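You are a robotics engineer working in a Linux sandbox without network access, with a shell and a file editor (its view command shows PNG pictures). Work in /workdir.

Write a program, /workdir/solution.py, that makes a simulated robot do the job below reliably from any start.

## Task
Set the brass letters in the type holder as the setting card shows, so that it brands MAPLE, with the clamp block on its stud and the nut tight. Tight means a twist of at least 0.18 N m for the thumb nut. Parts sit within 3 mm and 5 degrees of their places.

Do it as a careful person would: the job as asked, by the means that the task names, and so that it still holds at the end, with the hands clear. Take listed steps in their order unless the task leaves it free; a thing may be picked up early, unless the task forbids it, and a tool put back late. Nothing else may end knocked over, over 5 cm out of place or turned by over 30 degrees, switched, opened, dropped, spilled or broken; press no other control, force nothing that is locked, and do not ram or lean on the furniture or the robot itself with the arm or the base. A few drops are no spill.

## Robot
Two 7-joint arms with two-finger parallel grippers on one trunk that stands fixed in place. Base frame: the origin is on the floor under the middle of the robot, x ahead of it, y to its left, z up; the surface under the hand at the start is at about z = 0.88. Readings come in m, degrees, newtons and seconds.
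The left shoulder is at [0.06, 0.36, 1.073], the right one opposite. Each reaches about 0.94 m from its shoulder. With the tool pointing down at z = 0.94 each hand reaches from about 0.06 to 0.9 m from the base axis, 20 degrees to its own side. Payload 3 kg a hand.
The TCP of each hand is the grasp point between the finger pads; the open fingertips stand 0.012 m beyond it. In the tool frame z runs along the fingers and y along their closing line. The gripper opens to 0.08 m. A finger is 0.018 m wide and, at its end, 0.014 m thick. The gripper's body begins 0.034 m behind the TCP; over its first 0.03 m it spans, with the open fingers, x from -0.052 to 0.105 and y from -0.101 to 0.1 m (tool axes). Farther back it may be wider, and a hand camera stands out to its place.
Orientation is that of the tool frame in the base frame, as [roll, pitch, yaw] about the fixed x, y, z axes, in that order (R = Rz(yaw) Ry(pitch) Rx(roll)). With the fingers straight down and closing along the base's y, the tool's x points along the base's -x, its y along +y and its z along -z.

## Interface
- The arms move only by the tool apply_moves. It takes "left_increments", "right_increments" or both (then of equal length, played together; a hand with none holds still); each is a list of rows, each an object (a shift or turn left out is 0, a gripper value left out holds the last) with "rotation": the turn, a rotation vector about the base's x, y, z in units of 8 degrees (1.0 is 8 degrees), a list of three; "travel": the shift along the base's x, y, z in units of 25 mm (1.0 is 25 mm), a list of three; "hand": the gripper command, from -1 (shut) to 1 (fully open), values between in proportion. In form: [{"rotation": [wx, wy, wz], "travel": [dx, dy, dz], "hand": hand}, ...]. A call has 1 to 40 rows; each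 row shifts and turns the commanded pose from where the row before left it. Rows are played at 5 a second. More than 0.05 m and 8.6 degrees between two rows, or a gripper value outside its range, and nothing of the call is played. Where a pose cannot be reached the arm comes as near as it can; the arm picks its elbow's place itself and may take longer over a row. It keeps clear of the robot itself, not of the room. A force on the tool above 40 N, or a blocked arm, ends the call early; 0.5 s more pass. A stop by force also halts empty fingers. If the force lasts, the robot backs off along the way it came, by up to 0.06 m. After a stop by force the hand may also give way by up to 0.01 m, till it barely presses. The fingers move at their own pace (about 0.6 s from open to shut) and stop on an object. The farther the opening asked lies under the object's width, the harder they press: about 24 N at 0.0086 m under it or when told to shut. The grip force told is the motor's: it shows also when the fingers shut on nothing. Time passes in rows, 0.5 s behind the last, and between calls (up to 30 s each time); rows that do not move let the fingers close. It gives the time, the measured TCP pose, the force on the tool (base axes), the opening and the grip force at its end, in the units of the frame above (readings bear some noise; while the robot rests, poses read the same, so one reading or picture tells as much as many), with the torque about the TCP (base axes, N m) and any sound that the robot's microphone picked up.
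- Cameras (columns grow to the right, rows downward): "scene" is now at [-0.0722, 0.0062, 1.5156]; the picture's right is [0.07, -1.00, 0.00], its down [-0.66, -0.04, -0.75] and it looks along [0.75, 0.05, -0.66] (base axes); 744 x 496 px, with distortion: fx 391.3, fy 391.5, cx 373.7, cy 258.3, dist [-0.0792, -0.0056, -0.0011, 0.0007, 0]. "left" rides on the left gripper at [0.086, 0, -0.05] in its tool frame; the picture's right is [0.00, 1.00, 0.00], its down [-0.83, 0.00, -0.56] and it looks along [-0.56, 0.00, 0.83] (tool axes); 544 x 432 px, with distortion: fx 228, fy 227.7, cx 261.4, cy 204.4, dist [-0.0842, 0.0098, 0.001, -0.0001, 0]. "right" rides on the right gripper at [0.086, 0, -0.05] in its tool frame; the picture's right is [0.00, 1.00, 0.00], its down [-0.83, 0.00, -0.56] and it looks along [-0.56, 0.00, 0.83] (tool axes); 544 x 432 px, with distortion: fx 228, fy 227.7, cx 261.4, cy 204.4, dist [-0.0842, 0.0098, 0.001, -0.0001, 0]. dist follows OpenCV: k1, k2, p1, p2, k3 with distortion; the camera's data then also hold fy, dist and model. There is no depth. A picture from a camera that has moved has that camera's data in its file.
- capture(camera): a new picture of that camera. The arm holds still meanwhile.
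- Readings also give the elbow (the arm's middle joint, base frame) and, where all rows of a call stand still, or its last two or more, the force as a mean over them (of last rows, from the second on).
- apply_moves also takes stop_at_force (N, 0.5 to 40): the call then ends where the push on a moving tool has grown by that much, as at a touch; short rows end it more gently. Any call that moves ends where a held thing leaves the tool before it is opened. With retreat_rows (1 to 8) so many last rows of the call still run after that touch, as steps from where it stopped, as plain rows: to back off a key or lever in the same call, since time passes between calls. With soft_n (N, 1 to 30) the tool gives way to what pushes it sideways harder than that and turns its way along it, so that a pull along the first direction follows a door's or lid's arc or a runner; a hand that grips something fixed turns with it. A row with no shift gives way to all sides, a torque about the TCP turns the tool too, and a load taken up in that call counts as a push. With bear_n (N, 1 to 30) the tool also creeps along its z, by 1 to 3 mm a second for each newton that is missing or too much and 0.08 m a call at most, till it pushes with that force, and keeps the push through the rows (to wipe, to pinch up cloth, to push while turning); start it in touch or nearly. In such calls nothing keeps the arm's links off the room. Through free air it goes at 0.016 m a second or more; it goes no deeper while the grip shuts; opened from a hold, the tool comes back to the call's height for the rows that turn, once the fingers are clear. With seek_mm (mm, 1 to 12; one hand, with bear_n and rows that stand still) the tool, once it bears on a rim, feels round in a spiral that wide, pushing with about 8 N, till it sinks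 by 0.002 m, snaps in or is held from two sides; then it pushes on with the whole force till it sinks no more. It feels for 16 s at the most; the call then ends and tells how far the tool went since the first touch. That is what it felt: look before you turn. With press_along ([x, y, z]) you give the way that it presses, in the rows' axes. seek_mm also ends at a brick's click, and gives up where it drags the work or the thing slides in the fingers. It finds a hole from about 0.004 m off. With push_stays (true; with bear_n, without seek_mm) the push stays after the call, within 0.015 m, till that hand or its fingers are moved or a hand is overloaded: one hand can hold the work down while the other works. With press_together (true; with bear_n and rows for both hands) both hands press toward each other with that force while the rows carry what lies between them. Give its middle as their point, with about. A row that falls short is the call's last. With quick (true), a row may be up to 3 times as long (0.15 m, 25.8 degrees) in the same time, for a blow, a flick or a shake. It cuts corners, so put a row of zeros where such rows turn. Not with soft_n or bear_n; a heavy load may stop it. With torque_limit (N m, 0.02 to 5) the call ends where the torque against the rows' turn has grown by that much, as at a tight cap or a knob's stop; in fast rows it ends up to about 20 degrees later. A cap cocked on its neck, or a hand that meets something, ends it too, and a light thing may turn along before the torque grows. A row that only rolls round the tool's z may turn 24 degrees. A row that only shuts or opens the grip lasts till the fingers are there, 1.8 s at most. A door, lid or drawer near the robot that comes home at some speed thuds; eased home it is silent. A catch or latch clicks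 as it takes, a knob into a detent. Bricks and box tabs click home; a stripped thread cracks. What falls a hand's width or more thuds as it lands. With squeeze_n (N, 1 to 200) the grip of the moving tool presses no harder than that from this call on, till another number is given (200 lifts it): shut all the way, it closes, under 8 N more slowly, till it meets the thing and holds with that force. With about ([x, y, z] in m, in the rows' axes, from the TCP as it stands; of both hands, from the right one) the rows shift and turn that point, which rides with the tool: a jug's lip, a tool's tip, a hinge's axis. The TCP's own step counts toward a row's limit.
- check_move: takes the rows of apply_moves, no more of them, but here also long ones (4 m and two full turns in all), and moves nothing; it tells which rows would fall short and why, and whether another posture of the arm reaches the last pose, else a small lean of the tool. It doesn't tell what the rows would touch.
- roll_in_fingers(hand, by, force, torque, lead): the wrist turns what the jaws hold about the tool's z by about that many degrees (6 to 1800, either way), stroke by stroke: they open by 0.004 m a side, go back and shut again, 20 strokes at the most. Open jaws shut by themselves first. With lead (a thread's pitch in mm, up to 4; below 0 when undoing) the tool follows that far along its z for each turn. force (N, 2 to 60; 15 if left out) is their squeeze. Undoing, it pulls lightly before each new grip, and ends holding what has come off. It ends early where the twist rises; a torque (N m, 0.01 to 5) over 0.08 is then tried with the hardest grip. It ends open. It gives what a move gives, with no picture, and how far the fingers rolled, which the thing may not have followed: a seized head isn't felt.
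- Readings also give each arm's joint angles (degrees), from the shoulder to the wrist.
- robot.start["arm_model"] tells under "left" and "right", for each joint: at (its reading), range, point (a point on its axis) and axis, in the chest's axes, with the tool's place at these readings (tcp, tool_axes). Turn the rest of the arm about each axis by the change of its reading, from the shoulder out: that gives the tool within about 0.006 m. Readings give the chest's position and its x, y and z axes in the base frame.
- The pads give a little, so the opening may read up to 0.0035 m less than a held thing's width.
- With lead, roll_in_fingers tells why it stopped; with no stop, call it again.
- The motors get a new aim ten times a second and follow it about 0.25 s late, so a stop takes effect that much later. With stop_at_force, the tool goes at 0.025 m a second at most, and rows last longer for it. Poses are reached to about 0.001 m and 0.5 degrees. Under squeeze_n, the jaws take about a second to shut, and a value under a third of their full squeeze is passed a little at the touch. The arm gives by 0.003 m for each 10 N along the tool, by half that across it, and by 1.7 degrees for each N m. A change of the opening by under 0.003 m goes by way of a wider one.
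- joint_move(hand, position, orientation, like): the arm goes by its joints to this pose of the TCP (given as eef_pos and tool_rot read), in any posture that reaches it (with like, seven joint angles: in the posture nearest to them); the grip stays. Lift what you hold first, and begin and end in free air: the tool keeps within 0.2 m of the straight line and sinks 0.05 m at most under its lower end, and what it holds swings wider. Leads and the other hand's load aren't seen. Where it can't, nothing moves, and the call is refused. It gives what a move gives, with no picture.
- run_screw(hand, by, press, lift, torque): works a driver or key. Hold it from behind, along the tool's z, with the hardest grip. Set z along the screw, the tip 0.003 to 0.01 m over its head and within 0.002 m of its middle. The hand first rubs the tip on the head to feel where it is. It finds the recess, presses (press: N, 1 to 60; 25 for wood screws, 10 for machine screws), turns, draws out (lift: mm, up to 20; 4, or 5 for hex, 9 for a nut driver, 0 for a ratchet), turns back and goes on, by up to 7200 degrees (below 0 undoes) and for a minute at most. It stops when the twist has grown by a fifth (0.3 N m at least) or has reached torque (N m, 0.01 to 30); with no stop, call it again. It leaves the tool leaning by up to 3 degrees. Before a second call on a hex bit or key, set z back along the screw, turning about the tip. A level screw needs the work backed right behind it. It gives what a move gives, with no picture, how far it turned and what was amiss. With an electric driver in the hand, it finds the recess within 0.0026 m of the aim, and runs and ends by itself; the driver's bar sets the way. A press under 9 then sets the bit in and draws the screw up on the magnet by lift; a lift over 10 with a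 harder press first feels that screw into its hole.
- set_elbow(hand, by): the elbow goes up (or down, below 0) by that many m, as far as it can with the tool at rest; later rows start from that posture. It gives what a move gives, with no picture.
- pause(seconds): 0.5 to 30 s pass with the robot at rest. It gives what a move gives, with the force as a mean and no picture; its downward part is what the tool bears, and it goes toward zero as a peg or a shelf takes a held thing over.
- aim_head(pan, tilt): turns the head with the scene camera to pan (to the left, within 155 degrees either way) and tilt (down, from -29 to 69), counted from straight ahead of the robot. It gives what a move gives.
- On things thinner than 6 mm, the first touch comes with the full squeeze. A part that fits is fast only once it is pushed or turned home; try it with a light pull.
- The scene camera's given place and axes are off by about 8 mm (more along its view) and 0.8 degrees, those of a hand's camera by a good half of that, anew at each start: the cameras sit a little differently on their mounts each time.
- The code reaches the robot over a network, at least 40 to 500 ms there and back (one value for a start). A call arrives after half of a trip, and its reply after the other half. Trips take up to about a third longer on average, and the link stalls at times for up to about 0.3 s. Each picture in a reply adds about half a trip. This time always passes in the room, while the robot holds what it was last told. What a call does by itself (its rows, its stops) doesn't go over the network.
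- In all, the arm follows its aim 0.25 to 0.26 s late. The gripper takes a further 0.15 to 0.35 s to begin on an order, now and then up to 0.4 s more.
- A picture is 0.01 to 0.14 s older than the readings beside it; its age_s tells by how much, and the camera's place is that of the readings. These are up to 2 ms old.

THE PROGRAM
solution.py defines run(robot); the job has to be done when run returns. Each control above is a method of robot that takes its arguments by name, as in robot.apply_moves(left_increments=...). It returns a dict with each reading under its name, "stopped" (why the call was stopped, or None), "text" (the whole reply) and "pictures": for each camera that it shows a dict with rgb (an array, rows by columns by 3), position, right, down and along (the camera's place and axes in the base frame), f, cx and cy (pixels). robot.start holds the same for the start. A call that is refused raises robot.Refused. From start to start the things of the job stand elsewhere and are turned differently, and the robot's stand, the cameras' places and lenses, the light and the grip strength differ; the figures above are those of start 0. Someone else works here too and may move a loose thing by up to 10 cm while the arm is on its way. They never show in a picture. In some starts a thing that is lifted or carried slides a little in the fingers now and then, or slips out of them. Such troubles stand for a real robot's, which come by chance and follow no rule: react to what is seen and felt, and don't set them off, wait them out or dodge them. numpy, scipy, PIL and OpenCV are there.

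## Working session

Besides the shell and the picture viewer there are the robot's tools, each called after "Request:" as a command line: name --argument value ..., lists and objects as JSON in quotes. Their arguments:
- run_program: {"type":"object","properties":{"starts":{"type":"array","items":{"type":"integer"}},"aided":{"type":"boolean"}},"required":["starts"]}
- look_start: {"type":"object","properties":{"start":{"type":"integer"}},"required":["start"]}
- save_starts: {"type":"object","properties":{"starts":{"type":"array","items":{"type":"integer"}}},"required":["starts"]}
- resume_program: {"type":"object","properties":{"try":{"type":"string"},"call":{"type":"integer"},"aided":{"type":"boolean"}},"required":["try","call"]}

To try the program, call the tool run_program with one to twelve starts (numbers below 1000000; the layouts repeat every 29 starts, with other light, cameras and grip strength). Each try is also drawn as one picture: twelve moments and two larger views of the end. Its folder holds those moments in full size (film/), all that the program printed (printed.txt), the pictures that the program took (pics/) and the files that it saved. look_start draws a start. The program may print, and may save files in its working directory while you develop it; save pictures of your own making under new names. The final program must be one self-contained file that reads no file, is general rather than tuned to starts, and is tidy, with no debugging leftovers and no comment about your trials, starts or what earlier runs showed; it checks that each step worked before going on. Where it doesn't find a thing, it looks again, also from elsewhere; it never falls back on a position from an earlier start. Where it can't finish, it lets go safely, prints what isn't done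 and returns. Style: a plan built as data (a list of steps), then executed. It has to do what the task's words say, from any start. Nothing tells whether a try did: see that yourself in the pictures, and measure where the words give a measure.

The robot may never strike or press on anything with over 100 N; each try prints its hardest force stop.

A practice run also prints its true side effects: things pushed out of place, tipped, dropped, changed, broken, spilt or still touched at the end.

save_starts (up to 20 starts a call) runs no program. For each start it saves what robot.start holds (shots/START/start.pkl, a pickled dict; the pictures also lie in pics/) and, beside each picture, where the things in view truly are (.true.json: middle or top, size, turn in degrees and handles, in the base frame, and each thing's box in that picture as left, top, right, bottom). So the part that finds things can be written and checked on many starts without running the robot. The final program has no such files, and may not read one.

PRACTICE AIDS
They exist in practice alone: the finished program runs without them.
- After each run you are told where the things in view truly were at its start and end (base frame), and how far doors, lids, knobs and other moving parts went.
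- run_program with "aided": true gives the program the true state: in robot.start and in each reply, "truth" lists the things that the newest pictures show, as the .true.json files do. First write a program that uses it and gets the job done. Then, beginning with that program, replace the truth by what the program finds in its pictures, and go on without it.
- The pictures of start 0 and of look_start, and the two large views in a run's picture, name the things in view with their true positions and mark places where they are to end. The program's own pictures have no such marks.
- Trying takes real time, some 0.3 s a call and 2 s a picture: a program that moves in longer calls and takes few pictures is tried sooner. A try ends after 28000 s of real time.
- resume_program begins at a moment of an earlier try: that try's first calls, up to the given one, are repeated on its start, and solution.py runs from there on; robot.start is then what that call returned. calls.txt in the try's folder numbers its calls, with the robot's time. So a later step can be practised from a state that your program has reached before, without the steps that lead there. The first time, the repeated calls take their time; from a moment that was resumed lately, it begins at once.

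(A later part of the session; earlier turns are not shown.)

```bash
cd /workdir; sed -n 1230,1600p solution.py
```

```text
    def centred(self, point):
        """The grasp as it is with the tool at that point: the fingers draw the part to their middle."""
        pose = replace(self.pose, point=point)
        closing = pose.axes[:, 1]
        thing = replace(self.thing, foot=self.thing.foot + closing * ((point - self.pose.point) @ closing))
        return replace(self, pose=pose, thing=thing)

    def room(self, relief):
        """The clearance of the open hand on its way down, and of the fingers as they shut."""
        return float(min(relief.clearance(self.pose.to_base(hand_skin(round(opening, 3))))
                         for opening in (self.opening, self.width + .003)))


@dataclass
class Move:
    """An arm, its grasp of a part, and the tool's pose where the part is put."""
    arm: Arm
    grasp: Grasp
    place: Pose
    cost: float
    result: Thing = None            # the part as it then lies on the bench; None if it goes in the holder


def grasp_of(thing, turn, tilt=0., shift=0., spare=.012, higher=0.):
    """The grasp at a turn from the part's yaw, shifted along the part's x (its y if turned across).
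    Fingers that come askew turn the part square as they shut."""
    across, askew = (0, 0) if thing.name == "nut" else (round(turn / 90) % 2, abs(wrap(turn, 90)))
    bite = .011 if thing.name in WIDTH else .006 if thing.name == "clamp" else .015
    tips = higher + max(.003, thing.size[2] - bite)
    pose = Pose(thing.to_base([0, shift, 0] if across else [shift, 0, 0]), thing.yaw + turn, tilt)
    pose = pose.moved(-PAD * pose.axes[:, 2] * [1, 1, 0])
    pose = pose.moved(up(tips + .012 * heading(tilt)[0] + .009 * abs(heading(tilt)[1])))
    width, length = thing.size[1 - across], thing.size[across]
    opening = np.dot([width, length], heading(askew)[:2]) + spare
    return Grasp(thing, pose, width, opening, 150 * higher + abs(tilt) / 40 + askew / 8 + (spare < .01) * .6)


def seating_grasps(thing):
    """The grasps from which a part can go straight into the holder."""
    if thing.name == "nut":
        ways = product(range(0, 360, 30), [0])
    elif thing.name == "clamp":
        ways = product((0, 180), (.002, .007, -.004))
    else:
        clear = max(0., .010 - thing.size[0] / 2)       # of the letter before it in the row
        ways = product((0, 180), (clear, clear + .003))
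    return [replace(grasp, cost=grasp.cost + 50 * abs(shift)) for turn, shift in ways for spare in (.012, .006)
            for grasp in [grasp_of(thing, turn, 0, shift, spare)]]


def shifting_grasps(thing):
    """The grasps from which a part can be put elsewhere as it is."""
    highers = dict(clamp=[0], stray=np.arange(0, min(thing.size[2] - .005, .0125), .002)).get(thing.name, (0, .0035))
    return [replace(grasp, cost=grasp.cost + 100 * abs(shift) + 2 * (thing.name == "stray" and turn % 180 > 0))
            for turn, tilt, shift, spare, higher in
            product(range(0, 360, 18), (0, -15, 15, -27, 27, 40), (0, -.005, .005), (.012, .006), highers)
            if not shift or thing.name != "nut" and turn % 90 == 0
            for grasp in [grasp_of(thing, turn, tilt, shift, spare, higher)]]


def flipping_grasps(block):
    """The grasps of a block near its face, each with the tilt at which it is then set down on end."""
    shift = min(block.size[0] / 2 - .0065, .003 if block.name == "stray" else 1)
    return [(replace(grasp, cost=grasp.cost + (80 - abs(end - start)) / 6 + higher * 100), end)
            for quarter, tilts in FLIPS.items() for start, end in tilts
            for spare, higher in product((.012, .006), (0, .002))
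            for grasp in [grasp_of(block, 90 * quarter, start, shift, spare, higher)]]


def alike(a, b, distance, angle):
    """Whether two poses of the tool are about the same."""
    return span(a.point, b.point) < distance and max(abs(wrap(a.yaw - b.yaw, 180)), abs(a.tilt - b.tilt)) < angle


def seating_strain(arm, pose, relief):
    """The arm's strain at a pose over the holder; more than 1 where the hand's body has no room there."""
    return arm.strain(pose) if relief.clearance(pose.to_base(hand_skin(0, False))) >= .003 else 1.5


class Planner:
    """Chooses among the ways to move a part: the clearest and easiest one that an arm reaches."""

    def __init__(self, bench, arms):
        self.bench, self.arms = bench, arms
        self.failed = []            # the poses at which taking a part or putting it down came to nothing
        self.spent = []             # the poses at which parts were put down
        self.beyond = {arm: [] for arm in arms}         # the grasps of moves that proved to be out of reach

    def takes(self, grasps, relief):
        """Each arm with each of the grasps that is clear and within its reach, the best first."""
        options = []
        for grasp in grasps:
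            room = grasp.room(relief)
            tried = sum(alike(grasp.pose, old, .008, 20) for old in self.failed)
            for arm in self.arms if room else ():
                pose = arm.wound(grasp.pose)
                strain = arm.strain(pose)
                if strain < 1 and arm.wrist_rise(pose, relief) < 0:
                    cost = (grasp.cost + .3 * MARGINS.index(room) ** 2 + 2 * strain ** 2 + 8 * tried + arm.parked
                            + sum(alike(pose, old, .008, 20) for old in self.beyond[arm]) / 4)
                    options.append((arm, replace(grasp, pose=pose, cost=cost), grasp))
        return sorted(options, key=lambda option: option[1].cost)

    def reached(self, moves):
        """Those among the best moves that the robot finds within reach."""
        for move in sorted(moves, key=lambda m: m.cost)[:16]:
            pick, place = move.grasp.pose, move.place
            if move.arm.reaches([pick.moved(up(.08)), pick, pick.moved(up(.06)), place.moved(up(.06)), place]):
                yield move
            else:
                self.beyond[move.arm].append(pick)

    def seatings(self, thing, relief):
        """The moves of a part straight to its place in the holder."""
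        for arm, grasp, _ in self.takes(seating_grasps(thing), relief):
            place = arm.wound(grasp.pose.carried(thing, self.bench.place(thing.name)))
            if thing.name == "nut":
                place = self.stroke_start(arm, place.point)
            if seating_strain(arm, place, relief) < 1:
                swing = abs(place.yaw - grasp.pose.yaw) / 300
                yield Move(arm, grasp, place, grasp.cost + 2 * arm.strain(place) ** 2 + swing)

    def stroke_start(self, arm, point):
        """The pose from which the arm turns the nut best, with the fingers across the channel half way."""
        middle = arm.wound(Pose(point, self.bench.holder.yaw), 180)
        return replace(middle, yaw=middle.yaw + STROKE / 2)

    def setting_down(self, arm, grasp, tilt, relief):
        """The best moves that put a grasped part on a free spot, from where it can be taken well."""
        points, rooms = self.bench.free_spots(relief)
        thing, flipped = grasp.thing, abs(tilt - grasp.pose.tilt) > 45
        body = Pose(np.zeros(3), 0, tilt).to_base(grasp.skin())
        tips = Pose(np.zeros(3), 0, tilt).to_base(hand_skin(0))[:, 2].min() - .003
        lowest = min(body[:, 2].min(), tips if thing.name == "stray" else np.inf)
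        tool = Pose(-np.r_[body.mean(0)[:2], lowest], 0, tilt)
        result = Thing(thing.name, np.zeros(3), thing.yaw - grasp.pose.yaw, thing.size, face=thing.face)
        if flipped:
            result = Thing(thing.name, np.zeros(3), 0, (thing.size[2], thing.size[1], BODY + RELIEF))
            thens = [[grasp_of(result, turn), grasp_of(result, turn + 90)] for turn in (0, 180)]
        elif thing.name == "block":
            thens = [[g] for g, _ in flipping_grasps(result)[::4]]
        else:
            thens = [[grasp_of(result, turn)] for turn in (0, 180)]

        def clear(pose, opening, yaw):
            cloud = replace(result, yaw=yaw).to_base(pose.to_base(hand_skin(round(opening, 3))))
            return relief.rise(points[:, None] + cloud[cloud[:, 2] < .13], .005) < -.0012

        def onward(other, grasp, frame):
            """The strain of taking the part up from there with that grasp, and of seating it."""
            pose = Pose(frame.to_base(grasp.pose.point), frame.yaw + grasp.pose.yaw, grasp.pose.tilt)
            return max(other.strain(pose), at_holder[other, grasp]) + .3 * (other is not arm)

        at_holder = {(other, then[0]): 0 if result.name not in HOME else seating_strain(
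            other, then[0].pose.carried(result, self.bench.place(thing.name)), relief)
            for other in self.arms for then in thens}
        moves = []
        for yaw in range(0, 360, 20):
            usable = clear(tool, grasp.opening, yaw)
            if not usable.any():
                continue
            ready = [np.all([clear(g.pose, g.opening, yaw) for g in then], 0) for then in thens]
            for index in np.flatnonzero(usable):
                frame = replace(result, foot=points[index], yaw=yaw)
                place = arm.wound(Pose(frame.to_base(tool.point), yaw, tilt))
                if arm.strain(place) >= 1:
                    continue
                after = min([onward(other, then[0], frame)
                             for then, free in zip(thens, ready) if free[index] for other in self.arms] + [1.5])
                needed = np.hypot(*result.size[:2]) / 2 + .02
                cost = (grasp.cost + 2 * arm.strain(place) ** 2 + 3 * after ** 2
                        + 200 * max(0., needed - rooms[index])
                        + 3 * span(frame.foot, thing.foot) + abs(place.yaw - grasp.pose.yaw) / 300
                        + 3 * sum(alike(place, old, .025, 30) for old in self.spent)
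                        + 8 * sum(alike(place, old, .05, 30) for old in self.failed))
                if rooms[index] > needed - .015:
                    moves.append(Move(arm, grasp, place, cost, replace(frame, yaw=wrap(yaw + result.yaw))))
        best = []
        for move in sorted(moves, key=lambda m: m.cost):
            if len(best) < 4 and not any(alike(move.place, b.place, .03, 30) for b in best):
                best += [move] * bool(arm.wrist_rise(move.place, relief) < 0)
        return best

    def settings_down(self, tilts, relief):
        """Good moves to free spots from grasps, each given with the tilt at which it is set down."""
        moves, kinds = [], set()
        for arm, grasp, given in self.takes(tilts, relief):
            kind = arm.side, round(grasp.pose.yaw), np.sign(grasp.pose.tilt)
            if kind not in kinds and len(kinds) < 8 and sum(m.cost < grasp.cost + 1 for m in moves) < 4:
                kinds.add(kind)
                moves += self.setting_down(arm, grasp, tilts[given], relief)
        return moves

    def furthering(self, thing, relief):
        """The best move that seats a part or stands a block on end, or None."""
        if thing.name in HOME:
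            moves = self.seatings(thing, relief)
        else:
            moves = self.settings_down(dict(flipping_grasps(thing)), relief) if thing.face else []
        return next(self.reached(moves), None)

    def shifting(self, thing, relief):
        """The best move of a part to a free spot, if possible to one from which the work goes on; or None."""
        first = None
        for move in self.reached(self.settings_down({g: g.pose.tilt for g in shifting_grasps(thing)}, relief)):
            if not (thing.name in HOME or thing.face) or self.furthering(move.result, relief):
                return move
            first = first or move
        return first

# ---------------------------------------------------------------- the job

HEAD_AIMS = ((0, 45), (30, 45), (-30, 45), (0, 60), (60, 45), (-60, 45))
SURROUNDINGS = ([(.22, .03), (-.22, .03)], [(-.3, .15), (0, .2), (.3, .15)])      # in the holder's frame, like SEARCH
SEARCH = [(x, y) for y in (.05, .15, -.03) for x in (0, .17, -.17)] + [(.3, .08), (-.3, .08), (.1, .25), (-.1, .25)]
PROOF, TWIST = .2, .32              # N m: the twist that the nut has to bear, and the most that it is given
EASED = .033                        # the fingers' opening between two strokes at the nut


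class Job:
    """The steps of the work, and what they have found and done so far."""

    def __init__(self, robot):
        self.robot = robot
        self.arms = left, right = [Arm(robot, "left"), Arm(robot, "right")]
        left.other, right.other = right, left
        self.bench = self.planner = None
        self.leads = {}             # for each part, the places where it was last seen or may have fallen
        self.doubted = set()        # the parts that may lie otherwise than they seem
        self.wanted = None          # the part that is being fetched
        self.checked = set()        # the parts that were seen or felt to sit right

    # Looking.

    def look(self, point, yaws=None, ahead=.035, height=.15, arms=None):
        """A picture of a point from the handiest of these yaws; None where no arm gets there."""
        relief, options = self.bench.relief(), []
        for arm, tilt in product(arms or [arm for arm in self.arms if arm.load] or self.planner.arms, (0, -15, -30)):
            outward = bearing(point - arm.shoulder)
            for rank, yaw in enumerate(yaws or (outward, outward - arm.sign * 60)):
                pose = arm.wound(viewpoint(point, yaw, ahead, height, tilt))
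                pose = pose.at_least(pose.point[2] + arm.rise(pose, relief, arm.shape()) + .002)
                if arm.strain(pose) < 1:
                    options.append((2 * arm.strain(pose) ** 2 + .3 * rank + arm.parked - tilt / 50, arm, pose))
        for _, arm, pose in sorted(options, key=lambda option: option[0])[:4]:
            with suppress(Unreached):
                arm.travel(pose, self.bench, insist=False)
                return arm.snap()
        return None

    def take_in(self, view):
        if view:
            self.bench.update(view)
            self.leads.update({thing.name: [thing.foot] for thing in self.bench.loose})

    def holder_from_head(self):
        for pan, tilt in HEAD_AIMS:
            view = View(self.robot.capture(camera="scene")["pictures"]["scene"])
            holder = find_holder([view], np.array([.55, 0, 0]), .75)
            if holder:
                return holder
            self.robot.aim_head(pan=pan, tilt=tilt)
        raise Mishap("the type holder is not to be seen")

    def calibrate(self, arm):
        """Views round the holder, from which the arm's camera is put right; none if it is out of reach."""
        holder, views = self.bench.holder, []
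        near, side = (holder.to_base([-arm.sign * x, y, 0]) for x, y in ((.04, 0), (.1, .04)))
        outward = bearing(near - arm.shoulder)
        arm.camera_error = np.zeros(6)
        for point, yaws, ahead, height in ((side, [holder.yaw + 90, outward], .07, .27),
                                           (near, [outward + arm.sign * 70], .035, .17),
                                           (near, [holder.yaw + 90, outward], .1, .2),
                                           (near, [outward - arm.sign * 80], .035, .17)):
            views.append(self.look(point, yaws, ahead, height, [arm]))
            if not views[-1]:
                return []
        arm.camera_error = camera_error(views)
        for view in views:
            view.correct(arm.camera_error)
        return views

    def survey(self):
        """Find the holder, what stands round it, and the loose parts."""
        for arm in self.arms:
            arm.park()
        self.bench = Bench(self.holder_from_head())
        views = {arm: self.calibrate(arm) for arm in self.arms}
        arms, views = [arm for arm in views if views[arm]], sum(views.values(), [])
        holder = arms and find_holder(views, self.bench.holder.foot, .15)
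        if not holder:
            raise Mishap("the hands' cameras do not find the type holder")
        self.bench = bench = Bench(stud_ahead(holder, views))
        for places in SURROUNDINGS:
            points = [bench.holder.to_base([x, y, 0]) for x, y in places]
            views += filter(None, [self.look(point, None, .07, .27, arms) for point in points])
            if bench.map_fixtures(views):
                break
        for view in views:
            self.take_in(view)
        self.planner = Planner(bench, arms)

    def look_at_holder(self, x):
        """Look across the channel at that x, and bring the holder's pose up to date."""
        for height in (.16, .24):
            holder = self.bench.holder
            view = self.look(holder.to_base([x, 0, 0]), [holder.yaw + 90, holder.yaw - 90], .03, height)
            if view and self.bench.follow_holder(view, ends=True):
                return view
        for y in (0, .08):
            view = self.look(holder.to_base([0, y, 0]), None, .07, .27)
            found = view and find_holder([view], holder.foot, .15)
            if found:
                self.bench.holder = found.shifted(0, 0, 180 * (abs(wrap(found.yaw - holder.yaw)) > 90))
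                break
        raise Mishap("the type holder is not where it was")

    def circle(self, point, yaw, ahead, height):
        """Views of a point from four sides, as far as the arms get there."""
        views = (self.look(point, [yaw + turn + aside for aside in (0, 25, -25)], ahead, height)
                 for turn in (0, 90, 180, 270))
        return [view for view in views if view]

    def examine(self, block):
        """Look at a block from above and from all round; gives it with its true size and its face,
        or None if it is no lying letter."""
        bench = self.bench
        above = self.look(block.foot)
        self.take_in(above)
        block = next((t for t in bench.loose if span(t.foot, block.foot) < .014 and t.name == "block"), None)
        if not block or not above:
            return None
        views = self.circle(block.foot, block.yaw, .075, .125) + [above]
        letter = max((t for view in views for t in read_faces(view, block.foot, .009)),
                     key=lambda t: t.score, default=None)
        bench.forget(block)
        if letter and letter.score > .85:
            bench.loose.append(letter)
            return None
        block = fit_block(block.foot, views, bench.brass())
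        bench.loose.append(turned_to_face(block, views) if block.score > BLOCK_SURE else block)
        return bench.loose[-1] if block.score > BLOCK_SURE else None

    def rummage(self, name, point, least=STRAY_SURE):
        """Look from all round for a part near a point; gives it as a stray unless it lies as it was thought to."""
        bench = self.bench
        views = self.circle(point, bench.holder.yaw + 45, .07, .15)
        unsure = [t for t in bench.loose if t.name in (name, "block") and span(t.foot, point) < .08]
        if len(views) > 1:
            middle, axes, score = find_tumbled(name, views, point, bench.relief(*unsure, wary=False))
            misses = sum(span(pose.point, middle) < .015 for pose in self.planner.failed)
            if score > least + .04 * misses:
                stray = boxed(name, middle, axes)
                for thing in unsure:
                    same = np.linalg.norm(thing.middle - stray.middle) < .004 and not stray.face
                    if same and (thing.name == name or thing.face):
                        return thing
                    if thing.name == name or span(thing.foot, stray.foot) < .03:
                        bench.loose.remove(thing)
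                return stray
        for view in views:
            self.take_in(view)
        return None

    def search(self, name):
        """Look for a part, first where it was last; after each look, yields what may be that part or None."""
        leads, examined = self.leads.get(name, []), []

        def blocks(points, radius):
            def rank(block):
                return min(span(block.foot, point) for point in points) + block.sight / 10 - block.face / 50
```

```bash
cd /workdir; sed -n 1600,1964p solution.py; cat dev/wrap.py; cat mk.sh tr.sh
```

```text
                return min(span(block.foot, point) for point in points) + block.sight / 10 - block.face / 50

            for block in sorted((t for t in self.bench.loose if t.name == "block" and name in WIDTH), key=rank):
                if rank(block) < radius and block.face:
                    yield block
                elif rank(block) < radius and all(span(block.foot, foot) > .014 for foot in examined):
                    examined.append(block.foot)
                    yield self.examine(block)

        for point in leads:
            yield self.take_in(self.look(point, height=.19))
        for point in leads:
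            yield from blocks([point], .1)
            yield self.rummage(name, point)
        for x, y in SEARCH:
            yield from blocks([self.bench.holder.foot], 1)
            yield self.take_in(self.look(self.bench.holder.to_base([x, y, 0]), height=.19))
        for point in leads + examined:
            yield self.rummage(name, point, STRAY_SURE - .1)

    def locate(self, name):
        """The loose part of that name, or a block or a stray that may be it."""
        for thing in chain([None], self.search(name)):
            if thing := self.bench.named(name) or thing:
                return name in self.doubted and thing.name != "stray" and self.rummage(name, thing.foot) or thing
        raise Mishap(f"the {name} is not to be found")

    # Handling.

    def choose(self, thing, detour):
        """The move that seats a part or stands it up or, where that is awkward, brings it to a better spot."""
        bench, planner = self.bench, self.planner
        for arm in self.arms:
            arm.unwind()
        for wary in (True, False):
            relief = bench.relief(thing, wary=wary)
            move = planner.furthering(thing, relief)
            if not move or move.grasp.cost > detour + 1:
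                shift = planner.shifting(thing, relief)
                if shift and (not move or shift.grasp.cost + detour < move.grasp.cost):
                    move = shift
            if move:
                return move
        others = [t for t in bench.loose if t is not thing and (t.name in HOME or t.name == "block")]
        others.sort(key=lambda t: span(t.foot, thing.foot))
        kept_free = Thing("room", thing.foot, 0, (.2, .2, .0012))
        for count in range(1, len(others) + 1):
            if planner.takes(shifting_grasps(thing), bench.relief(thing, *others[:count], wary=False)):
                for other in others[count - 1::-1]:
                    if move := planner.shifting(other, bench.relief(other, wary=False, more=[kept_free])):
                        return move
                break
        raise Mishap(f"no hand can get at the {thing.name}")

    def confirm(self, thing, view):
        """A part as it is seen from just over it."""
        bench = self.bench
        if thing.name == "block":
            fit = fit_outline(thing, [view], bench.brass(), (4, 2))
            if fit.score > .4 and span(fit.foot, thing.foot) < .004:
                return thing
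            bench.forget(thing)
            self.take_in(view)
        else:
            self.take_in(view)
            seen = bench.named(thing.name)
            if not seen or seen is thing:
                rival = any(span(t.foot, thing.foot) < .008 and t.name not in (thing.name, "block")
                            for t in bench.loose)
                seen = not rival and refit(thing, view, bench.grey() * (thing.name not in WIDTH))
                bench.forget(thing)
                bench.loose += [seen] * bool(seen)
            if seen and thing.name == "nut":
                seen.yaw = thing.yaw
            if seen and span(seen.foot, thing.foot) < .008 and abs(wrap(seen.yaw - thing.yaw)) < 12:
                return seen
        raise Mishap(f"the {thing.name} is not where it was")

    def pick(self, move):
        bench, arm, grasp = self.bench, move.arm, move.grasp
        self.planner.failed.append(grasp.pose)
        self.doubted.add(self.wanted)
        arm.travel(grasp.pose.moved(up(HOVER)), bench, grasp.opening)
        thing = grasp.thing if grasp.thing.name == "stray" else self.confirm(grasp.thing, arm.snap())
        grasp = replace(grasp, thing=thing, pose=grasp.pose.carried(grasp.thing, thing))
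        hand = grasp.pose.to_base(hand_skin(round(grasp.opening - .002, 3)))
        if bench.relief(thing, wary=False).rise(hand, 0) > .001:
            raise Mishap(f"there is no room for the fingers at the {thing.name}")
        clear = bench.relief(wary=False, more=[thing]).rise(grasp.pose.to_base(hand_skin(0)), .003)
        arm.go(grasp.pose.moved(up(min(HOVER, clear + .004))))
        arm.centre(grasp.pose.point)
        if arm.feel(replace(arm.pose, point=np.r_[arm.pose.point[:2], grasp.pose.point[2]]), 4, .003) > .003:
            bench.forget(thing)
            raise Mishap(f"the fingers met something on their way down to the {thing.name}")
        arm.set_fingers(0)
        bench.forget(thing)
        if not grasp.fits(arm.width):
            raise Mishap(f"the fingers did not get hold of the {thing.name}")
        self.planner.failed.pop()
        self.leads[self.wanted] = [lead for lead in self.leads.get(self.wanted, []) if span(lead, thing.foot) > .02]
        if thing.name != "stray":
            self.doubted.remove(self.wanted)
        arm.load = grasp.centred(arm.reading("eef_pos"))
        arm.lift(.03)

    def release(self, arm):
        opening, arm.load = arm.load.opening, None
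        arm.set_fingers(opening)
        arm.lift(.03)

    def put_down(self, move):
        arm = move.arm
        self.planner.spent.append(move.place)
        self.planner.failed.append(move.place)
        arm.travel(move.place.moved(up(.03)), self.bench)
        arm.go(move.place.moved(up(.01)), step=.01)
        arm.feel(move.place.moved(up(-.003)), 3, .0015)
        self.planner.failed.pop()
        self.release(arm)
        self.bench.loose += [replace(move.result, face=False)] * (move.result.name != "stray")
        self.take_in(self.look(move.result.foot))
        if not any(t.name in WIDTH and span(t.foot, move.result.foot) < .02 for t in self.bench.loose):
            self.leads[move.result.name if move.result.name in HOME else self.wanted] = [move.result.foot]

    def fetch(self, name):
        """Get a part into a hand so that it can be seated, standing it up or moving it first if need be."""
        self.wanted = name
        for moves in range(8):
            move = self.choose(self.locate(name), 2.5 + 2 * moves)
            self.pick(move)
            if not move.result:
                return move
            self.put_down(move)
        raise Mishap(f"the {name} does not get ready to be set")

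    def bring_over(self, move, height, short=0.):
        """Carry the held part to a height over its place, or short of it; gives the tool's pose with it seated."""
        bench, arm, thing = self.bench, move.arm, move.arm.load.thing
        arm.travel(move.place.moved(up(height + .025)), bench)
        if not bench.follow_holder(arm.snap(), ends=False):
            raise Mishap("the type holder is not where it was")
        target = bench.place(thing.name, short)
        if thing.name == "nut":
            target.yaw = thing.yaw + move.place.yaw - arm.load.pose.yaw
        place = arm.wound(arm.load.pose.carried(thing, target))
        arm.go(place.moved(up(height)), step=.01)
        arm.centre(place.point)
        return place

    def lower(self, arm, z, slack, force, radius):
        """Let the held part down to the tool's level z, feeling round where it bears on a rim."""
        for ways in ((), (0,), (radius,), (radius,)):
            for way in ways:
                arm.press(force, way)
            if arm.pose.point[2] > z + .002:
                arm.feel(arm.pose.moved(up(z - arm.pose.point[2])), 4)
            if arm.reading("eef_pos")[2] < z + slack:
                return
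        raise Mishap(f"the {arm.load.thing.name} does not go in")

    def unseat(self, name, seen):
        """Count a part as loose again, as it was seen or with its place as a lead."""
        self.bench.seated.remove(name)
        self.leads[name] = [self.bench.place(name).foot]
        self.bench.loose += [seen] * bool(seen)
        self.checked.discard(name)
        self.doubted.add(name)
        raise Mishap(f"the {name} does not sit right")

    def check_row(self):
        """Read the letters in the holder, of which one that was read before may be hidden now.
        Where one is off, the last counts as loose: setting it again pushes the whole row home."""
        bench = self.bench
        letters = [name for name in ROW if name in bench.seated]
        view = self.look_at_holder(np.mean([0] + [HOME[name] for name in letters]))
        row = {name: refit(bench.place(name), view) for name in letters}
        for name in letters:
            if not row[name] and name not in self.checked:
                view = self.look_at_holder(HOME[name] + .01)
                row[name] = refit(bench.place(name), view) or self.unseat(name, None)
        if not all(bench.at_home(seen, .0025) for seen in row.values() if seen):
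            self.unseat(*row.popitem())
        self.checked.update(row)

    def set_letter(self, name):
        """Let a letter into the channel, short of its place if there is room, and push it home."""
        move = self.fetch(name)
        arm = move.arm
        short = .001 if any(HOME[other] > HOME[name] for other in self.bench.seated) else RUN_IN
        place = self.bring_over(move, RAIL - FLOOR + .004, short)
        self.lower(arm, place.point[2] - .001, .006, 8, 4)
        arm.ease()
        arm.lift(.0007)
        along = self.bench.holder.axes[:, 0]
        for force in (3.5, 5, 7):
            to_go = (arm.pose.point - place.point) @ along + short + .002
            if arm.feel(arm.pose.moved(-to_go * along), force, .0006) < .0023:
                break
        self.bench.seated.append(name)
        self.release(arm)

    def set_clamp(self):
        move = self.fetch("clamp")
        place = self.bring_over(move, BODY + RELIEF + .003)
        self.lower(move.arm, place.point[2] + .007, .003, 6, 4)
        self.bench.seated.append("clamp")
        self.release(move.arm)

    def check_clamp(self):
        bench = self.bench
        for x in (HOME["clamp"], HOME["clamp"] - .025):
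            view = self.look_at_holder(x)
            clamp = fit_outline(bench.place("clamp"), [view], solids_of(map(bench.place, ROW)), (4, 2))
            if clamp.score > .3 and bench.at_home(clamp, .003):
                return self.checked.add("clamp")
        self.unseat("clamp", None)

    def grip_nut(self, arm):
        """Shut the fingers on the nut on the stud, ready for a stroke; gives the grasp, or None if it is gone."""
        grasp = grasp_of(self.bench.place("nut"), 0, higher=.001)
        grasp.pose = self.planner.stroke_start(arm, grasp.pose.point)
        arm.go(grasp.pose)
        arm.centre(grasp.pose.point)
        arm.set_fingers(0)
        return grasp if grasp.fits(arm.width) else None

    def stroke(self, arm, torque):
        """Turn the nut by one stroke and let go; tells whether it bore that torque."""
        if arm.opening and not self.grip_nut(arm):
            raise Mishap("the fingers did not get hold of the nut")
        bore = arm.twist(STROKE, torque)
        arm.set_fingers(EASED)
        return bore

    def set_nut(self):
        """Put the nut on the stud and give it a first turn."""
        move = self.fetch("nut")
        arm = move.arm
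        place = self.bring_over(move, STUD_TOP - RAIL + .005)
        self.lower(arm, place.point[2] + .001, .008, 5, 3)
        if arm.reading("eef_pos")[2] < place.point[2] + .0025:
            self.let_go(arm)
            move = self.choose(replace(self.locate("nut"), name="stray", face=True), 99)
            self.pick(move)
            self.put_down(move)
            raise Mishap("the nut was upside down")
        self.bench.seated.append("nut")
        arm.load = None
        for _ in range(4):
            self.stroke(arm, PROOF)
        arm.lift(.02)

    def tighten(self):
        """See by a light pull that the nut has taken the thread, run it down till it has borne the twist twice,
        give it more, and feel how high it stands."""
        nut = self.bench.place("nut")
        arm = min(self.planner.arms, key=lambda a: a.parked)
        top = self.planner.stroke_start(arm, nut.foot + up(nut.size[2] + TIP))
        arm.travel(top.moved(up(.01)), self.bench, EASED)
        grasp = self.grip_nut(arm)
        if not grasp or not arm.feel(arm.pose.moved(up(.008)), 2.5, .001) and grasp.fits(arm.width):
            arm.load = grasp
            self.unseat("nut", None)
        arm.set_fingers(EASED)
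        if 2 not in accumulate(self.stroke(arm, PROOF) for _ in range(50)):
            raise Mishap("the nut does not get tight")
        for _ in range(4):
            self.stroke(arm, TWIST)
        arm.lift(.02)
        arm.set_fingers(0)
        arm.feel(top.moved(up(-.004)), 3, .001)
        proud = arm.reading("eef_pos")[2] - top.point[2]
        arm.lift(.03)
        if abs(proud) > .002:
            raise Mishap("the nut is not down on the clamp block")
        self.checked.add("nut")

    def check_work(self):
        self.checked -= set(ROW)
        self.check_row()
        self.checked.add("all")

    def let_go(self, arm):
        """Put down what a hand still holds, or note where it may have fallen; then rise."""
        load = arm.load
        if load and load.fits(arm.width):
            arm.lift(.03)
            relief = self.bench.relief()
            moves = self.planner.setting_down(arm, load, load.pose.tilt, relief)
            self.put_down(next(self.planner.reached(moves), Move(arm, load, load.pose, 0, load.thing)))
        elif load:
            way = np.linspace(arm.pose.point, arm.origin, 1 + round(span(arm.pose.point, arm.origin) / .1))
            self.leads[load.thing.name if load.thing.name in HOME else self.wanted] = list(way)
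            self.doubted.add(self.wanted)
            arm.load = None
        elif not arm.parked and arm.pose.point[2] < TABLE + .07:
            arm.set_fingers(min(WIDE, arm.width + .008))
            arm.lift(.03)

    def recover(self):
        """Free the hands after a hitch, and see how the holder and the row in it stand."""
        for arm in self.arms:
            self.let_go(arm)
        if self.planner:
            self.check_row()

    def stuck(self):
        """Whether a hand cannot get rid of its load, or keeps running into something."""
        return any(arm.load or arm.knocks > 2 for arm in self.arms)

    def withdraw(self):
        for arm in self.arms:
            self.let_go(arm)
            arm.park()


# ---------------------------------------------------------------- the plan

@dataclass(frozen=True)
class Step:
    aim: str
    do: callable
    done: callable
    tries: int = 8


def seated(name):
    return lambda job: name in job.bench.seated


def checked(name):
    return lambda job: name in job.checked


PLAN = [Step("find the holder and the parts", Job.survey, lambda job: job.planner, 3),
        *(step for letter in ROW for step in (
            Step(f"set the letter {letter}", partial(Job.set_letter, name=letter), seated(letter)),
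            Step(f"check the letter {letter}", Job.check_row, checked(letter)))),
        Step("put the clamp block on its stud", Job.set_clamp, seated("clamp")),
        Step("check the clamp block", Job.check_clamp, checked("clamp")),
        Step("start the nut on the stud", Job.set_nut, seated("nut")),
        Step("tighten the nut", Job.tighten, checked("nut"), 4),
        Step("look the work over", Job.check_work, checked("all"), 4)]


def attempt(robot, action, *arguments):
    """Whether an action went through; says what stood in its way if not."""
    try:
        action(*arguments)
    except (Mishap, robot.Refused, ValueError, cv2.error) as trouble:
        print(f"Hitch: {trouble}.")
        return False
    return True


def run(robot):
    job, tries = Job(robot), Counter()
    while steps := list(dropwhile(lambda step: step.done(job), PLAN)):
        tries[steps[0]] += 1
        if tries[steps[0]] > steps[0].tries or job.stuck():
            break
        if not attempt(robot, steps[0].do, job):
            any(attempt(robot, job.recover) for _ in range(3))
    any(attempt(robot, job.withdraw) for _ in range(3))
    print("Not done: " + "; ".join(step.aim for step in steps) + "." if steps else "Done.")


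# ================= practice wrapper (not part of the final program)
import pickle as _pk, time as _tm, traceback as _tb
_run = run
class _Rec:
    def __init__(s, r):
        s.r = r; s.Refused = r.Refused; s.start = {k: v for k, v in r.start.items() if k != 'truth'}
        s.f = open('rec.pkl', 'wb'); _pk.dump(r.start, s.f); s.t = open('trace.txt', 'w'); s.clock = 0; s.n = 0; s.truth = {}; s.see(r.start)
        s.first = dict(s.truth)
    def see(s, reply):
        for t in reply.get('truth') or []: s.truth[t['name']] = t
    def log(s, *a): print(f'{s.n:3d} {s.clock:4.0f}', *a, file=s.t, flush=True)
    def __getattr__(s, name):
        def call(**kw):
            s.n += 1
            try: reply = getattr(s.r, name)(**kw)
            except s.Refused as e:
                _pk.dump((name, kw, str(e)), s.f); s.log(name, 'REFUSED', e); raise
            _pk.dump((name, kw, reply), s.f); s.f.flush(); s.clock = reply.get('clock', s.clock); s.see(reply)
            h = kw.get('hand') or kw.get('camera') or ('left' if 'left_increments' in kw else 'right')
            o = {k: v for k, v in kw.items() if 'increments' not in k and k not in ('hand', 'camera')}
            if name == 'check_move': s.log('   check', h, reply['text'][:150].replace('\n', ' '))
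            elif name == 'capture': s.log('   capture', h)
            else:
                extra = [l for l in reply['text'].split('\n') if l.startswith(('fingers rolled', 'the ' + h, 'sound', 'heard'))]
                s.log('   ', name[:5], h[0], len(kw.get(h + '_increments', [])), o or '', reply[h + '_eef_pos'], reply[h + '_tool_rot'], 'F', reply[h + '_contact_force'], 'M', reply[h + '_moment'][2],
                      'w', reply[h + '_gripper_width'], reply[h + '_grasp_force'], (reply['stopped'] or '')[:90], reply.get('sound') or '', *extra)
            return {k: v for k, v in reply.items() if k != 'truth'}
        return call
def _short(a):
    if isinstance(a, Thing): return f'{a.name}{np.round(a.foot, 4).tolist()} {a.yaw:.1f} s{a.score:.2f}/{a.sight:.2f}' + (f' {np.round(np.array(a.size)*1000,1)} face={a.face}' if a.name in ('block', 'stray') else '')
    if isinstance(a, Pose): return f'P{np.round(a.point, 4).tolist()} {a.yaw:.0f} {a.tilt:.0f}'
    if isinstance(a, Move): return f'<{a.arm.side} {_short(a.grasp.thing)} {_short(a.grasp.pose)} o{a.grasp.opening:.3f} -> {_short(a.place)} c{a.cost:.1f} {"shift" if a.result else "seat"}>'
    if isinstance(a, np.ndarray): return str(np.round(a, 4).tolist())
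    if isinstance(a, (list, tuple)): return '[' + ', '.join(map(_short, a)) + ']'
    if isinstance(a, (Arm, View)): return getattr(a, 'side', 'view')
    if isinstance(a, float): return f'{a:.4f}'
    return str(a)[:60]
def _trace(rec, cls, names):
    for name in names.split():
        if hasattr(cls, name):
            def f(self, *a, _g=getattr(cls, name), _n=name, **k):
                rec.log('>', _n, *map(_short, a)); rec.owner = self if cls is Job else getattr(rec, 'owner', None)
                try: r = _g(self, *a, **k)
                except Mishap as e: rec.log('!', _n, e); raise
                if _n == 'take_in': r2 = self.bench.loose
                elif _n == 'follow_holder': r2 = self.holder
                elif _n == 'check_row': r2 = self.bench.seated
                elif _n == 'map_fixtures': r2 = [self.holder] + self.fixtures
                elif _n == 'calibrate': r2 = a[0].camera_error
                else: r2 = r
                if r2 is not None: rec.log('<', _n, _short(r2))
                return r
            setattr(cls, name, f)
def run(robot):
    rec = _Rec(robot); t0 = _tm.process_time()
    _trace(rec, Job, 'calibrate take_in examine rummage locate choose confirm put_down bring_over in_hand check_row recover look_at_holder')
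    _trace(rec, Bench, 'follow_holder map_fixtures')
    _snap = Arm.snap
    def snap(arm, *a, **k):
        v = _snap(arm, *a, **k)
        if arm.load and rec.truth:
            pose, _ = arm.measured(); pose.yaw = arm.measured()[0].yaw; t = arm.load.thing
            exp = pose.to_base(arm.load.pose.to_own(t.to_base(up(t.size[2] / 2 + .001 * (t.name in WIDTH)))))
            tt = min(rec.truth.values(), key=lambda q: np.linalg.norm(np.array(q['centre']) - exp))
            d = pose.to_own(np.array(tt['centre'])) - pose.to_own(exp)
            rec.log('HELD', t.name, np.round(d * 1000, 1), 'tilt', tt.get('tilt'))
            if np.linalg.norm(d) > .002 or tt.get('tilt', 0) > 3: print('held', rec.n, t.name, np.round(d * 1000, 1), 'tilt', tt.get('tilt'))
        return v
    Arm.snap = snap
    _stroke = Job.stroke; rec.nuts = []; rec.strokes = 0
    def stroke(job, arm, torque):
        r = _stroke(job, arm, torque); rec.strokes += 1
        if rec.truth and (r or torque > PROOF or 20 < rec.strokes < 24): _snap(arm); rec.nuts.append(f"{'!' * r}{rec.truth['thumb nut']['yaw'] - rec.truth['type holder']['yaw']:.0f}")
        return r
    Job.stroke = stroke
    try: _run(rec)
    except Exception: print(_tb.format_exc()[-900:])
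    if rec.truth:
        print('nut yaw', rec.strokes, *rec.nuts[-9:])
        h = rec.truth['type holder']; H = Thing('holder', np.array([*h['centre'][:2], TABLE]), h['yaw']); out = []
        for n in HOME:
            t = rec.truth.get({'clamp': 'clamp block', 'nut': 'thumb nut'}.get(n, f'letter {n.lower()} type'))
            if t: out.append(f"{n}{np.round((H.to_own([*t['centre'][:2], t['foot_top_z'][0]]) - [HOME[n], 0, RAIL if n == 'nut' else FLOOR]) * 1000).astype(int).tolist()}".replace(' ', ''))
        print('last seen', *out)
    print(f'calls {rec.n} clock {rec.clock:.0f} cpu {_tm.process_time()-t0:.0f}')

# ---- drop injection
import os as _os
_DROPS, _SEED = 0, 5
_run2 = run
def run(robot):
    seed = int(abs(robot.start['left_eef_pos'][0] * 1e4 + robot.start['right_eef_pos'][1] * 1e5)) + _SEED
    rng = np.random.default_rng(seed)
    todo = set(rng.choice(list(HOME), _DROPS, replace=False)) if isinstance(_DROPS, int) else set(_DROPS); state = dict(on=False)
    _go, _bring = Arm.go, Job.bring_over
    def bring(job, *a):
        state['on'] = True
        try: return _bring(job, *a)
        finally: state['on'] = False
    def go(arm, *poses, **k):
        if state['on'] and arm.load and len(poses) > 1 and arm.load.thing.name in todo:
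            todo.discard(arm.load.thing.name)
            keep = [p for p in poses if span(p.point, poses[-1].point) > rng.uniform(0, .06)] or poses[:1]
            _go(arm, *keep, **k); print('DROP', arm.load.thing.name, arm.robot.n, round(span(keep[-1].point, poses[-1].point), 3))
            arm.play([dict(hand=(arm.width + .006) / WIDE * 2 - 1), {}, {}]); arm.play([dict(hand=-1), {}, {}])
            arm.origin = arm.pose.point
            raise Mishap('dropped')
        return _go(arm, *poses, **k)
    Arm.go, Job.bring_over = go, bring
    _run2(robot)
#!/bin/sh
cd /workdir; cat src/*.py > solution.py; [ "$1" = final ] || cat dev/wrap.py >> solution.py; python -c "import ast;ast.parse(open('solution.py').read())"; wc -l solution.py
#!/bin/sh
# tr.sh run from to [pattern to drop]
awk -v a=$2 -v b=$3 '$1>=a && $1<=b' /workdir/runs/$1/trace.txt | grep -v "check [lr].*every\|> take_in\|> follow\|> choose\|> confirm\|> bring\|> put_d\|capture\|look_at_holder\|> check_row\|> locate\|> map_f${4:+\|$4}" | sed 's/\b0\.\([0-9]\)/.\1/g; s/, /,/g; s/stopped in row \([0-9]*\) ([a-z]* hand): /STOP\1 /; s/the force on the tool changed.*/force/; s/it sank and bears.*touch:/sank/; s/stop_at_force/f/; s/   */ /g' | cut -c1-${W:-210}
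```

```bash
cd /workdir; ./mk.sh; ls runs | tail -5; ls runs/033* | head -30
```

```text
2076 solution.py
033_start24
033_start25
033_start26
033_start27
033_start28
runs/033_start20:
calls.txt
film
film.png
pics
printed.txt
solution.py

runs/033_start21:
calls.txt
film
film.png
pics
printed.txt
solution.py

runs/033_start22:
calls.txt
film
film.png
pics
printed.txt
solution.py

runs/033_start23:
calls.txt
film
film.png
pics
printed.txt
```

Request:
run_program --starts '[20,24,23]' --aided true

```text
start 20: the program ran to its end; ended at 1462 s after 782 calls; force stops 0; side effects: none; picture: runs/034_start20/film.png
truly, at the start (base frame, m): letter e type middle [0.567, 0.123, 0.893], turned 176.0 degrees; letter l type middle [0.441, 0.101, 0.893], turned -23.0 degrees; letter p type middle [0.68, -0.014, 0.891], turned 76.0 degrees; letter a type middle [0.628, 0.113, 0.901], turned 143.0 degrees; letter m type middle [0.662, 0.221, 0.897], turned -151.0 degrees; clamp block middle [0.459, -0.061, 0.886], turned 149.0 degrees; thumb nut middle [0.547, -0.06, 0.887], turned -123.0 degrees; setting card middle [0.511, 0.324, 0.922], turned -112.0 degrees; pasteboard care card middle [0.705, -0.2, 0.88], turned -86.0 degrees; vice jaw middle [0.44, -0.2, 0.95], slid to 0.0 (shut 0.0, open 0.08); bench scale tare button middle [0.734, -0.055, 0.899], slid to -0.0 (shut 0.0, open 0.002); rubber stamp middle [0.83, -0.15, 0.919], turned -90.0 degrees; letter h type middle [0.623, 0.174, 0.901], turned -90.0 degrees; ink pad middle [0.824, -0.265, 0.887], turned -90.0 degrees; bare ash butter board middle [0.765, 0.345, 0.886], turned 0.0 degrees; letter s type middle [0.63, 0.03, 0.901], turned -86.0 degrees
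truly, at the end (base frame, m): letter e type middle [0.506, 0.186, 0.915], turned -90.0 degrees; letter l type middle [0.506, 0.17, 0.915], turned -90.0 degrees; letter p type middle [0.506, 0.154, 0.915], turned -90.0 degrees; letter a type middle [0.506, 0.136, 0.915], turned -90.0 degrees; letter m type middle [0.506, 0.114, 0.915], turned -90.0 degrees; clamp block middle [0.506, 0.078, 0.908], turned -90.0 degrees; thumb nut middle [0.506, 0.068, 0.921], turned -83.0 degrees; setting card middle [0.511, 0.324, 0.922], turned -112.0 degrees
truly, parts that move: vice jaw slides from 0 (shut) to 80 (open) mm: 0 at the start, 0 to 0 on the way, 0 at the end; bench scale tare button slides from 0 (shut) to 2 (open) mm: -0 at the start, -0 to -0 on the way, -0 at the end; dial turns from 0 (shut) to 355 (open) degrees: 0 at the start, 0 to 0 on the way, 0 at the end; vice screw bar turns from 0 (shut) to 200 (open) degrees: 0 at the start, 0 to 0 on the way, 0 at the end; ink pad lid turns from 0 (shut) to 180 (open) degrees: 180 at the start, 180 to 180 on the way, 180 at the end; abrasives drawer slides from 0 (shut) to 330 (open) mm: 0 at the start, 0 to 0 on the way, 0 at the end; wax drawer slides from 0 (shut) to 330 (open) mm: 0 at the start, 0 to 0 on the way, 0 at the end
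Hitch: the fingers did not get hold of the clamp.
Hitch: the clamp is not where it was.
Hitch: the fingers did not get hold of the clamp.
Hitch: the clamp is not where it was.
Hitch: the fingers did not get hold of the clamp.
Done.
nut yaw 27 92 !17 !21 !11 8 !8 !7
last seen E[1,0,0] L[1,0,0] P[1,0,0] A[0,0,0] M[1,0,0] clamp[0,0,0] nut[0,0,0]
calls 782 clock 1462 cpu 210

start 24: the program ran to its end; ended at 990 s after 507 calls; force stops 0; side effects: none; picture: runs/034_start24/film.png
truly, at the start (base frame, m): letter e type middle [0.522, -0.012, 0.893], turned 94.0 degrees; letter l type middle [0.619, -0.104, 0.893], turned -77.0 degrees; letter p type middle [0.584, -0.196, 0.901], turned 154.0 degrees; letter a type middle [0.571, -0.074, 0.901], turned -98.0 degrees; letter m type middle [0.386, -0.123, 0.893], turned 10.0 degrees; clamp block middle [0.463, -0.219, 0.886], turned -4.0 degrees; thumb nut middle [0.463, -0.151, 0.887], turned -1.0 degrees; letter h type middle [0.57, 0.031, 0.901], turned -92.0 degrees; setting card middle [0.512, 0.216, 0.922], turned -97.0 degrees; vice jaw middle [0.39, -0.35, 0.95], slid to 0.0 (shut 0.0, open 0.08); type holder middle [0.455, -0.03, 0.903], turned -90.0 degrees; type board middle [0.57, -0.065, 0.884], turned -90.0 degrees; letter s type middle [0.57, -0.113, 0.901], turned -88.0 degrees; bare ash butter board middle [0.715, 0.195, 0.886], turned 0.0 degrees; pasteboard care card middle [0.655, -0.35, 0.88], turned -86.0 degrees; bench scale tare button middle [0.684, -0.205, 0.899], slid to -0.0 (shut 0.0, open 0.002)
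truly, at the end (base frame, m): letter e type middle [0.455, 0.034, 0.915], turned -91.0 degrees; letter l type middle [0.455, 0.019, 0.915], turned -91.0 degrees; letter p type middle [0.455, 0.003, 0.915], turned -91.0 degrees; letter a type middle [0.455, -0.016, 0.915], turned -91.0 degrees; letter m type middle [0.455, -0.037, 0.915], turned -91.0 degrees; clamp block middle [0.454, -0.074, 0.908], turned -91.0 degrees; thumb nut middle [0.454, -0.083, 0.921], turned -15.0 degrees; vice jaw middle [0.39, -0.35, 0.95], slid to 0.0 (shut 0.0, open 0.08); vice screw bar middle [0.315, -0.35, 0.926], turned to 0.0 degrees (shut 0.0, open 200.0)
truly, parts that move: vice jaw slides from 0 (shut) to 80 (open) mm: 0 at the start, 0 to 0 on the way, 0 at the end; bench scale tare button slides from 0 (shut) to 2 (open) mm: -0 at the start, -0 to -0 on the way, -0 at the end; vice screw bar turns from 0 (shut) to 200 (open) degrees: 0 at the start, 0 to 0 on the way, 0 at the end; wax drawer slides from 0 (shut) to 330 (open) mm: 0 at the start, 0 to 0 on the way, 0 at the end; abrasives drawer slides from 0 (shut) to 330 (open) mm: 0 at the start, 0 to 0 on the way, 0 at the end; dial turns from 0 (shut) to 355 (open) degrees: 0 at the start, 0 to 0 on the way, 0 at the end; ink pad lid turns from 0 (shut) to 180 (open) degrees: 180 at the start, 180 to 180 on the way, 180 at the end
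Hitch: the clamp is not where it was.
Hitch: the clamp is not where it was.
Done.
nut yaw 27 156 !88 !86 !77 !77 !76 !76
last seen E[1,0,0] L[1,0,0] P[1,0,0] A[1,1,0] M[1,1,0] clamp[1,1,0] nut[0,1,0]
calls 507 clock 990 cpu 96

start 23: the program ran to its end; ended at 827 s after 424 calls; force stops 0; side effects: none; picture: runs/034_start23/film.png
truly, at the start (base frame, m): letter e type middle [0.627, -0.087, 0.893], turned -47.0 degrees; letter l type middle [0.673, -0.055, 0.901], turned -16.0 degrees; letter p type middle [0.606, 0.136, 0.893], turned 161.0 degrees; letter a type middle [0.64, 0.082, 0.893], turned -115.0 degrees; letter m type middle [0.52, -0.106, 0.893], turned -16.0 degrees; clamp block middle [0.525, -0.165, 0.886], turned -127.0 degrees; thumb nut middle [0.627, -0.16, 0.887], turned -82.0 degrees; setting card middle [0.651, 0.272, 0.922], turned -104.0 degrees; letter h type middle [0.697, 0.042, 0.901], turned -92.0 degrees; vice jaw middle [0.49, -0.3, 0.95], slid to 0.0 (shut 0.0, open 0.08); bare ash butter board middle [0.815, 0.245, 0.886], turned 0.0 degrees; type holder middle [0.555, 0.02, 0.903], turned -90.0 degrees; vice screw bar middle [0.415, -0.3, 0.926], turned to 0.0 degrees (shut 0.0, open 200.0); finished stirring paddle middle [0.88, 0.129, 0.886], turned 0.0 degrees; type board middle [0.696, -0.054, 0.884], turned -90.0 degrees; finished pan turner middle [0.88, 0.059, 0.886], turned -1.0 degrees
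truly, at the end (base frame, m): letter e type middle [0.556, 0.085, 0.915], turned -90.0 degrees; letter l type middle [0.556, 0.069, 0.915], turned -90.0 degrees; letter p type middle [0.556, 0.053, 0.915], turned -90.0 degrees; letter a type middle [0.556, 0.035, 0.915], turned -90.0 degrees; letter m type middle [0.556, 0.013, 0.915], turned -90.0 degrees; clamp block middle [0.556, -0.023, 0.908], turned -90.0 degrees; thumb nut middle [0.556, -0.033, 0.921], turned -72.0 degrees; vice screw bar middle [0.415, -0.3, 0.926], turned to 0.0 degrees (shut 0.0, open 200.0); vice jaw middle [0.49, -0.3, 0.95], slid to 0.0 (shut 0.0, open 0.08)
truly, parts that move: vice jaw slides from 0 (shut) to 80 (open) mm: 0 at the start, 0 to 0 on the way, 0 at the end; vice screw bar turns from 0 (shut) to 200 (open) degrees: 0 at the start, 0 to 0 on the way, 0 at the end; bench scale tare button slides from 0 (shut) to 2 (open) mm: -0 at the start, -0 to -0 on the way, -0 at the end; wax drawer slides from 0 (shut) to 330 (open) mm: 0 at the start, 0 to 0 on the way, 0 at the end; abrasives drawer slides from 0 (shut) to 330 (open) mm: 0 at the start, 0 to 0 on the way, 0 at the end
held 54 E [-0.3  0.3  3.2] tilt 1
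Done.
nut yaw 27 93 !28 !26 !19 !19 !19 18
last seen E[1,0,0] L[1,0,0] P[1,0,0] A[0,0,0] M[1,0,0] clamp[0,0,0] nut[1,0,0]
calls 424 clock 827 cpu 67
```

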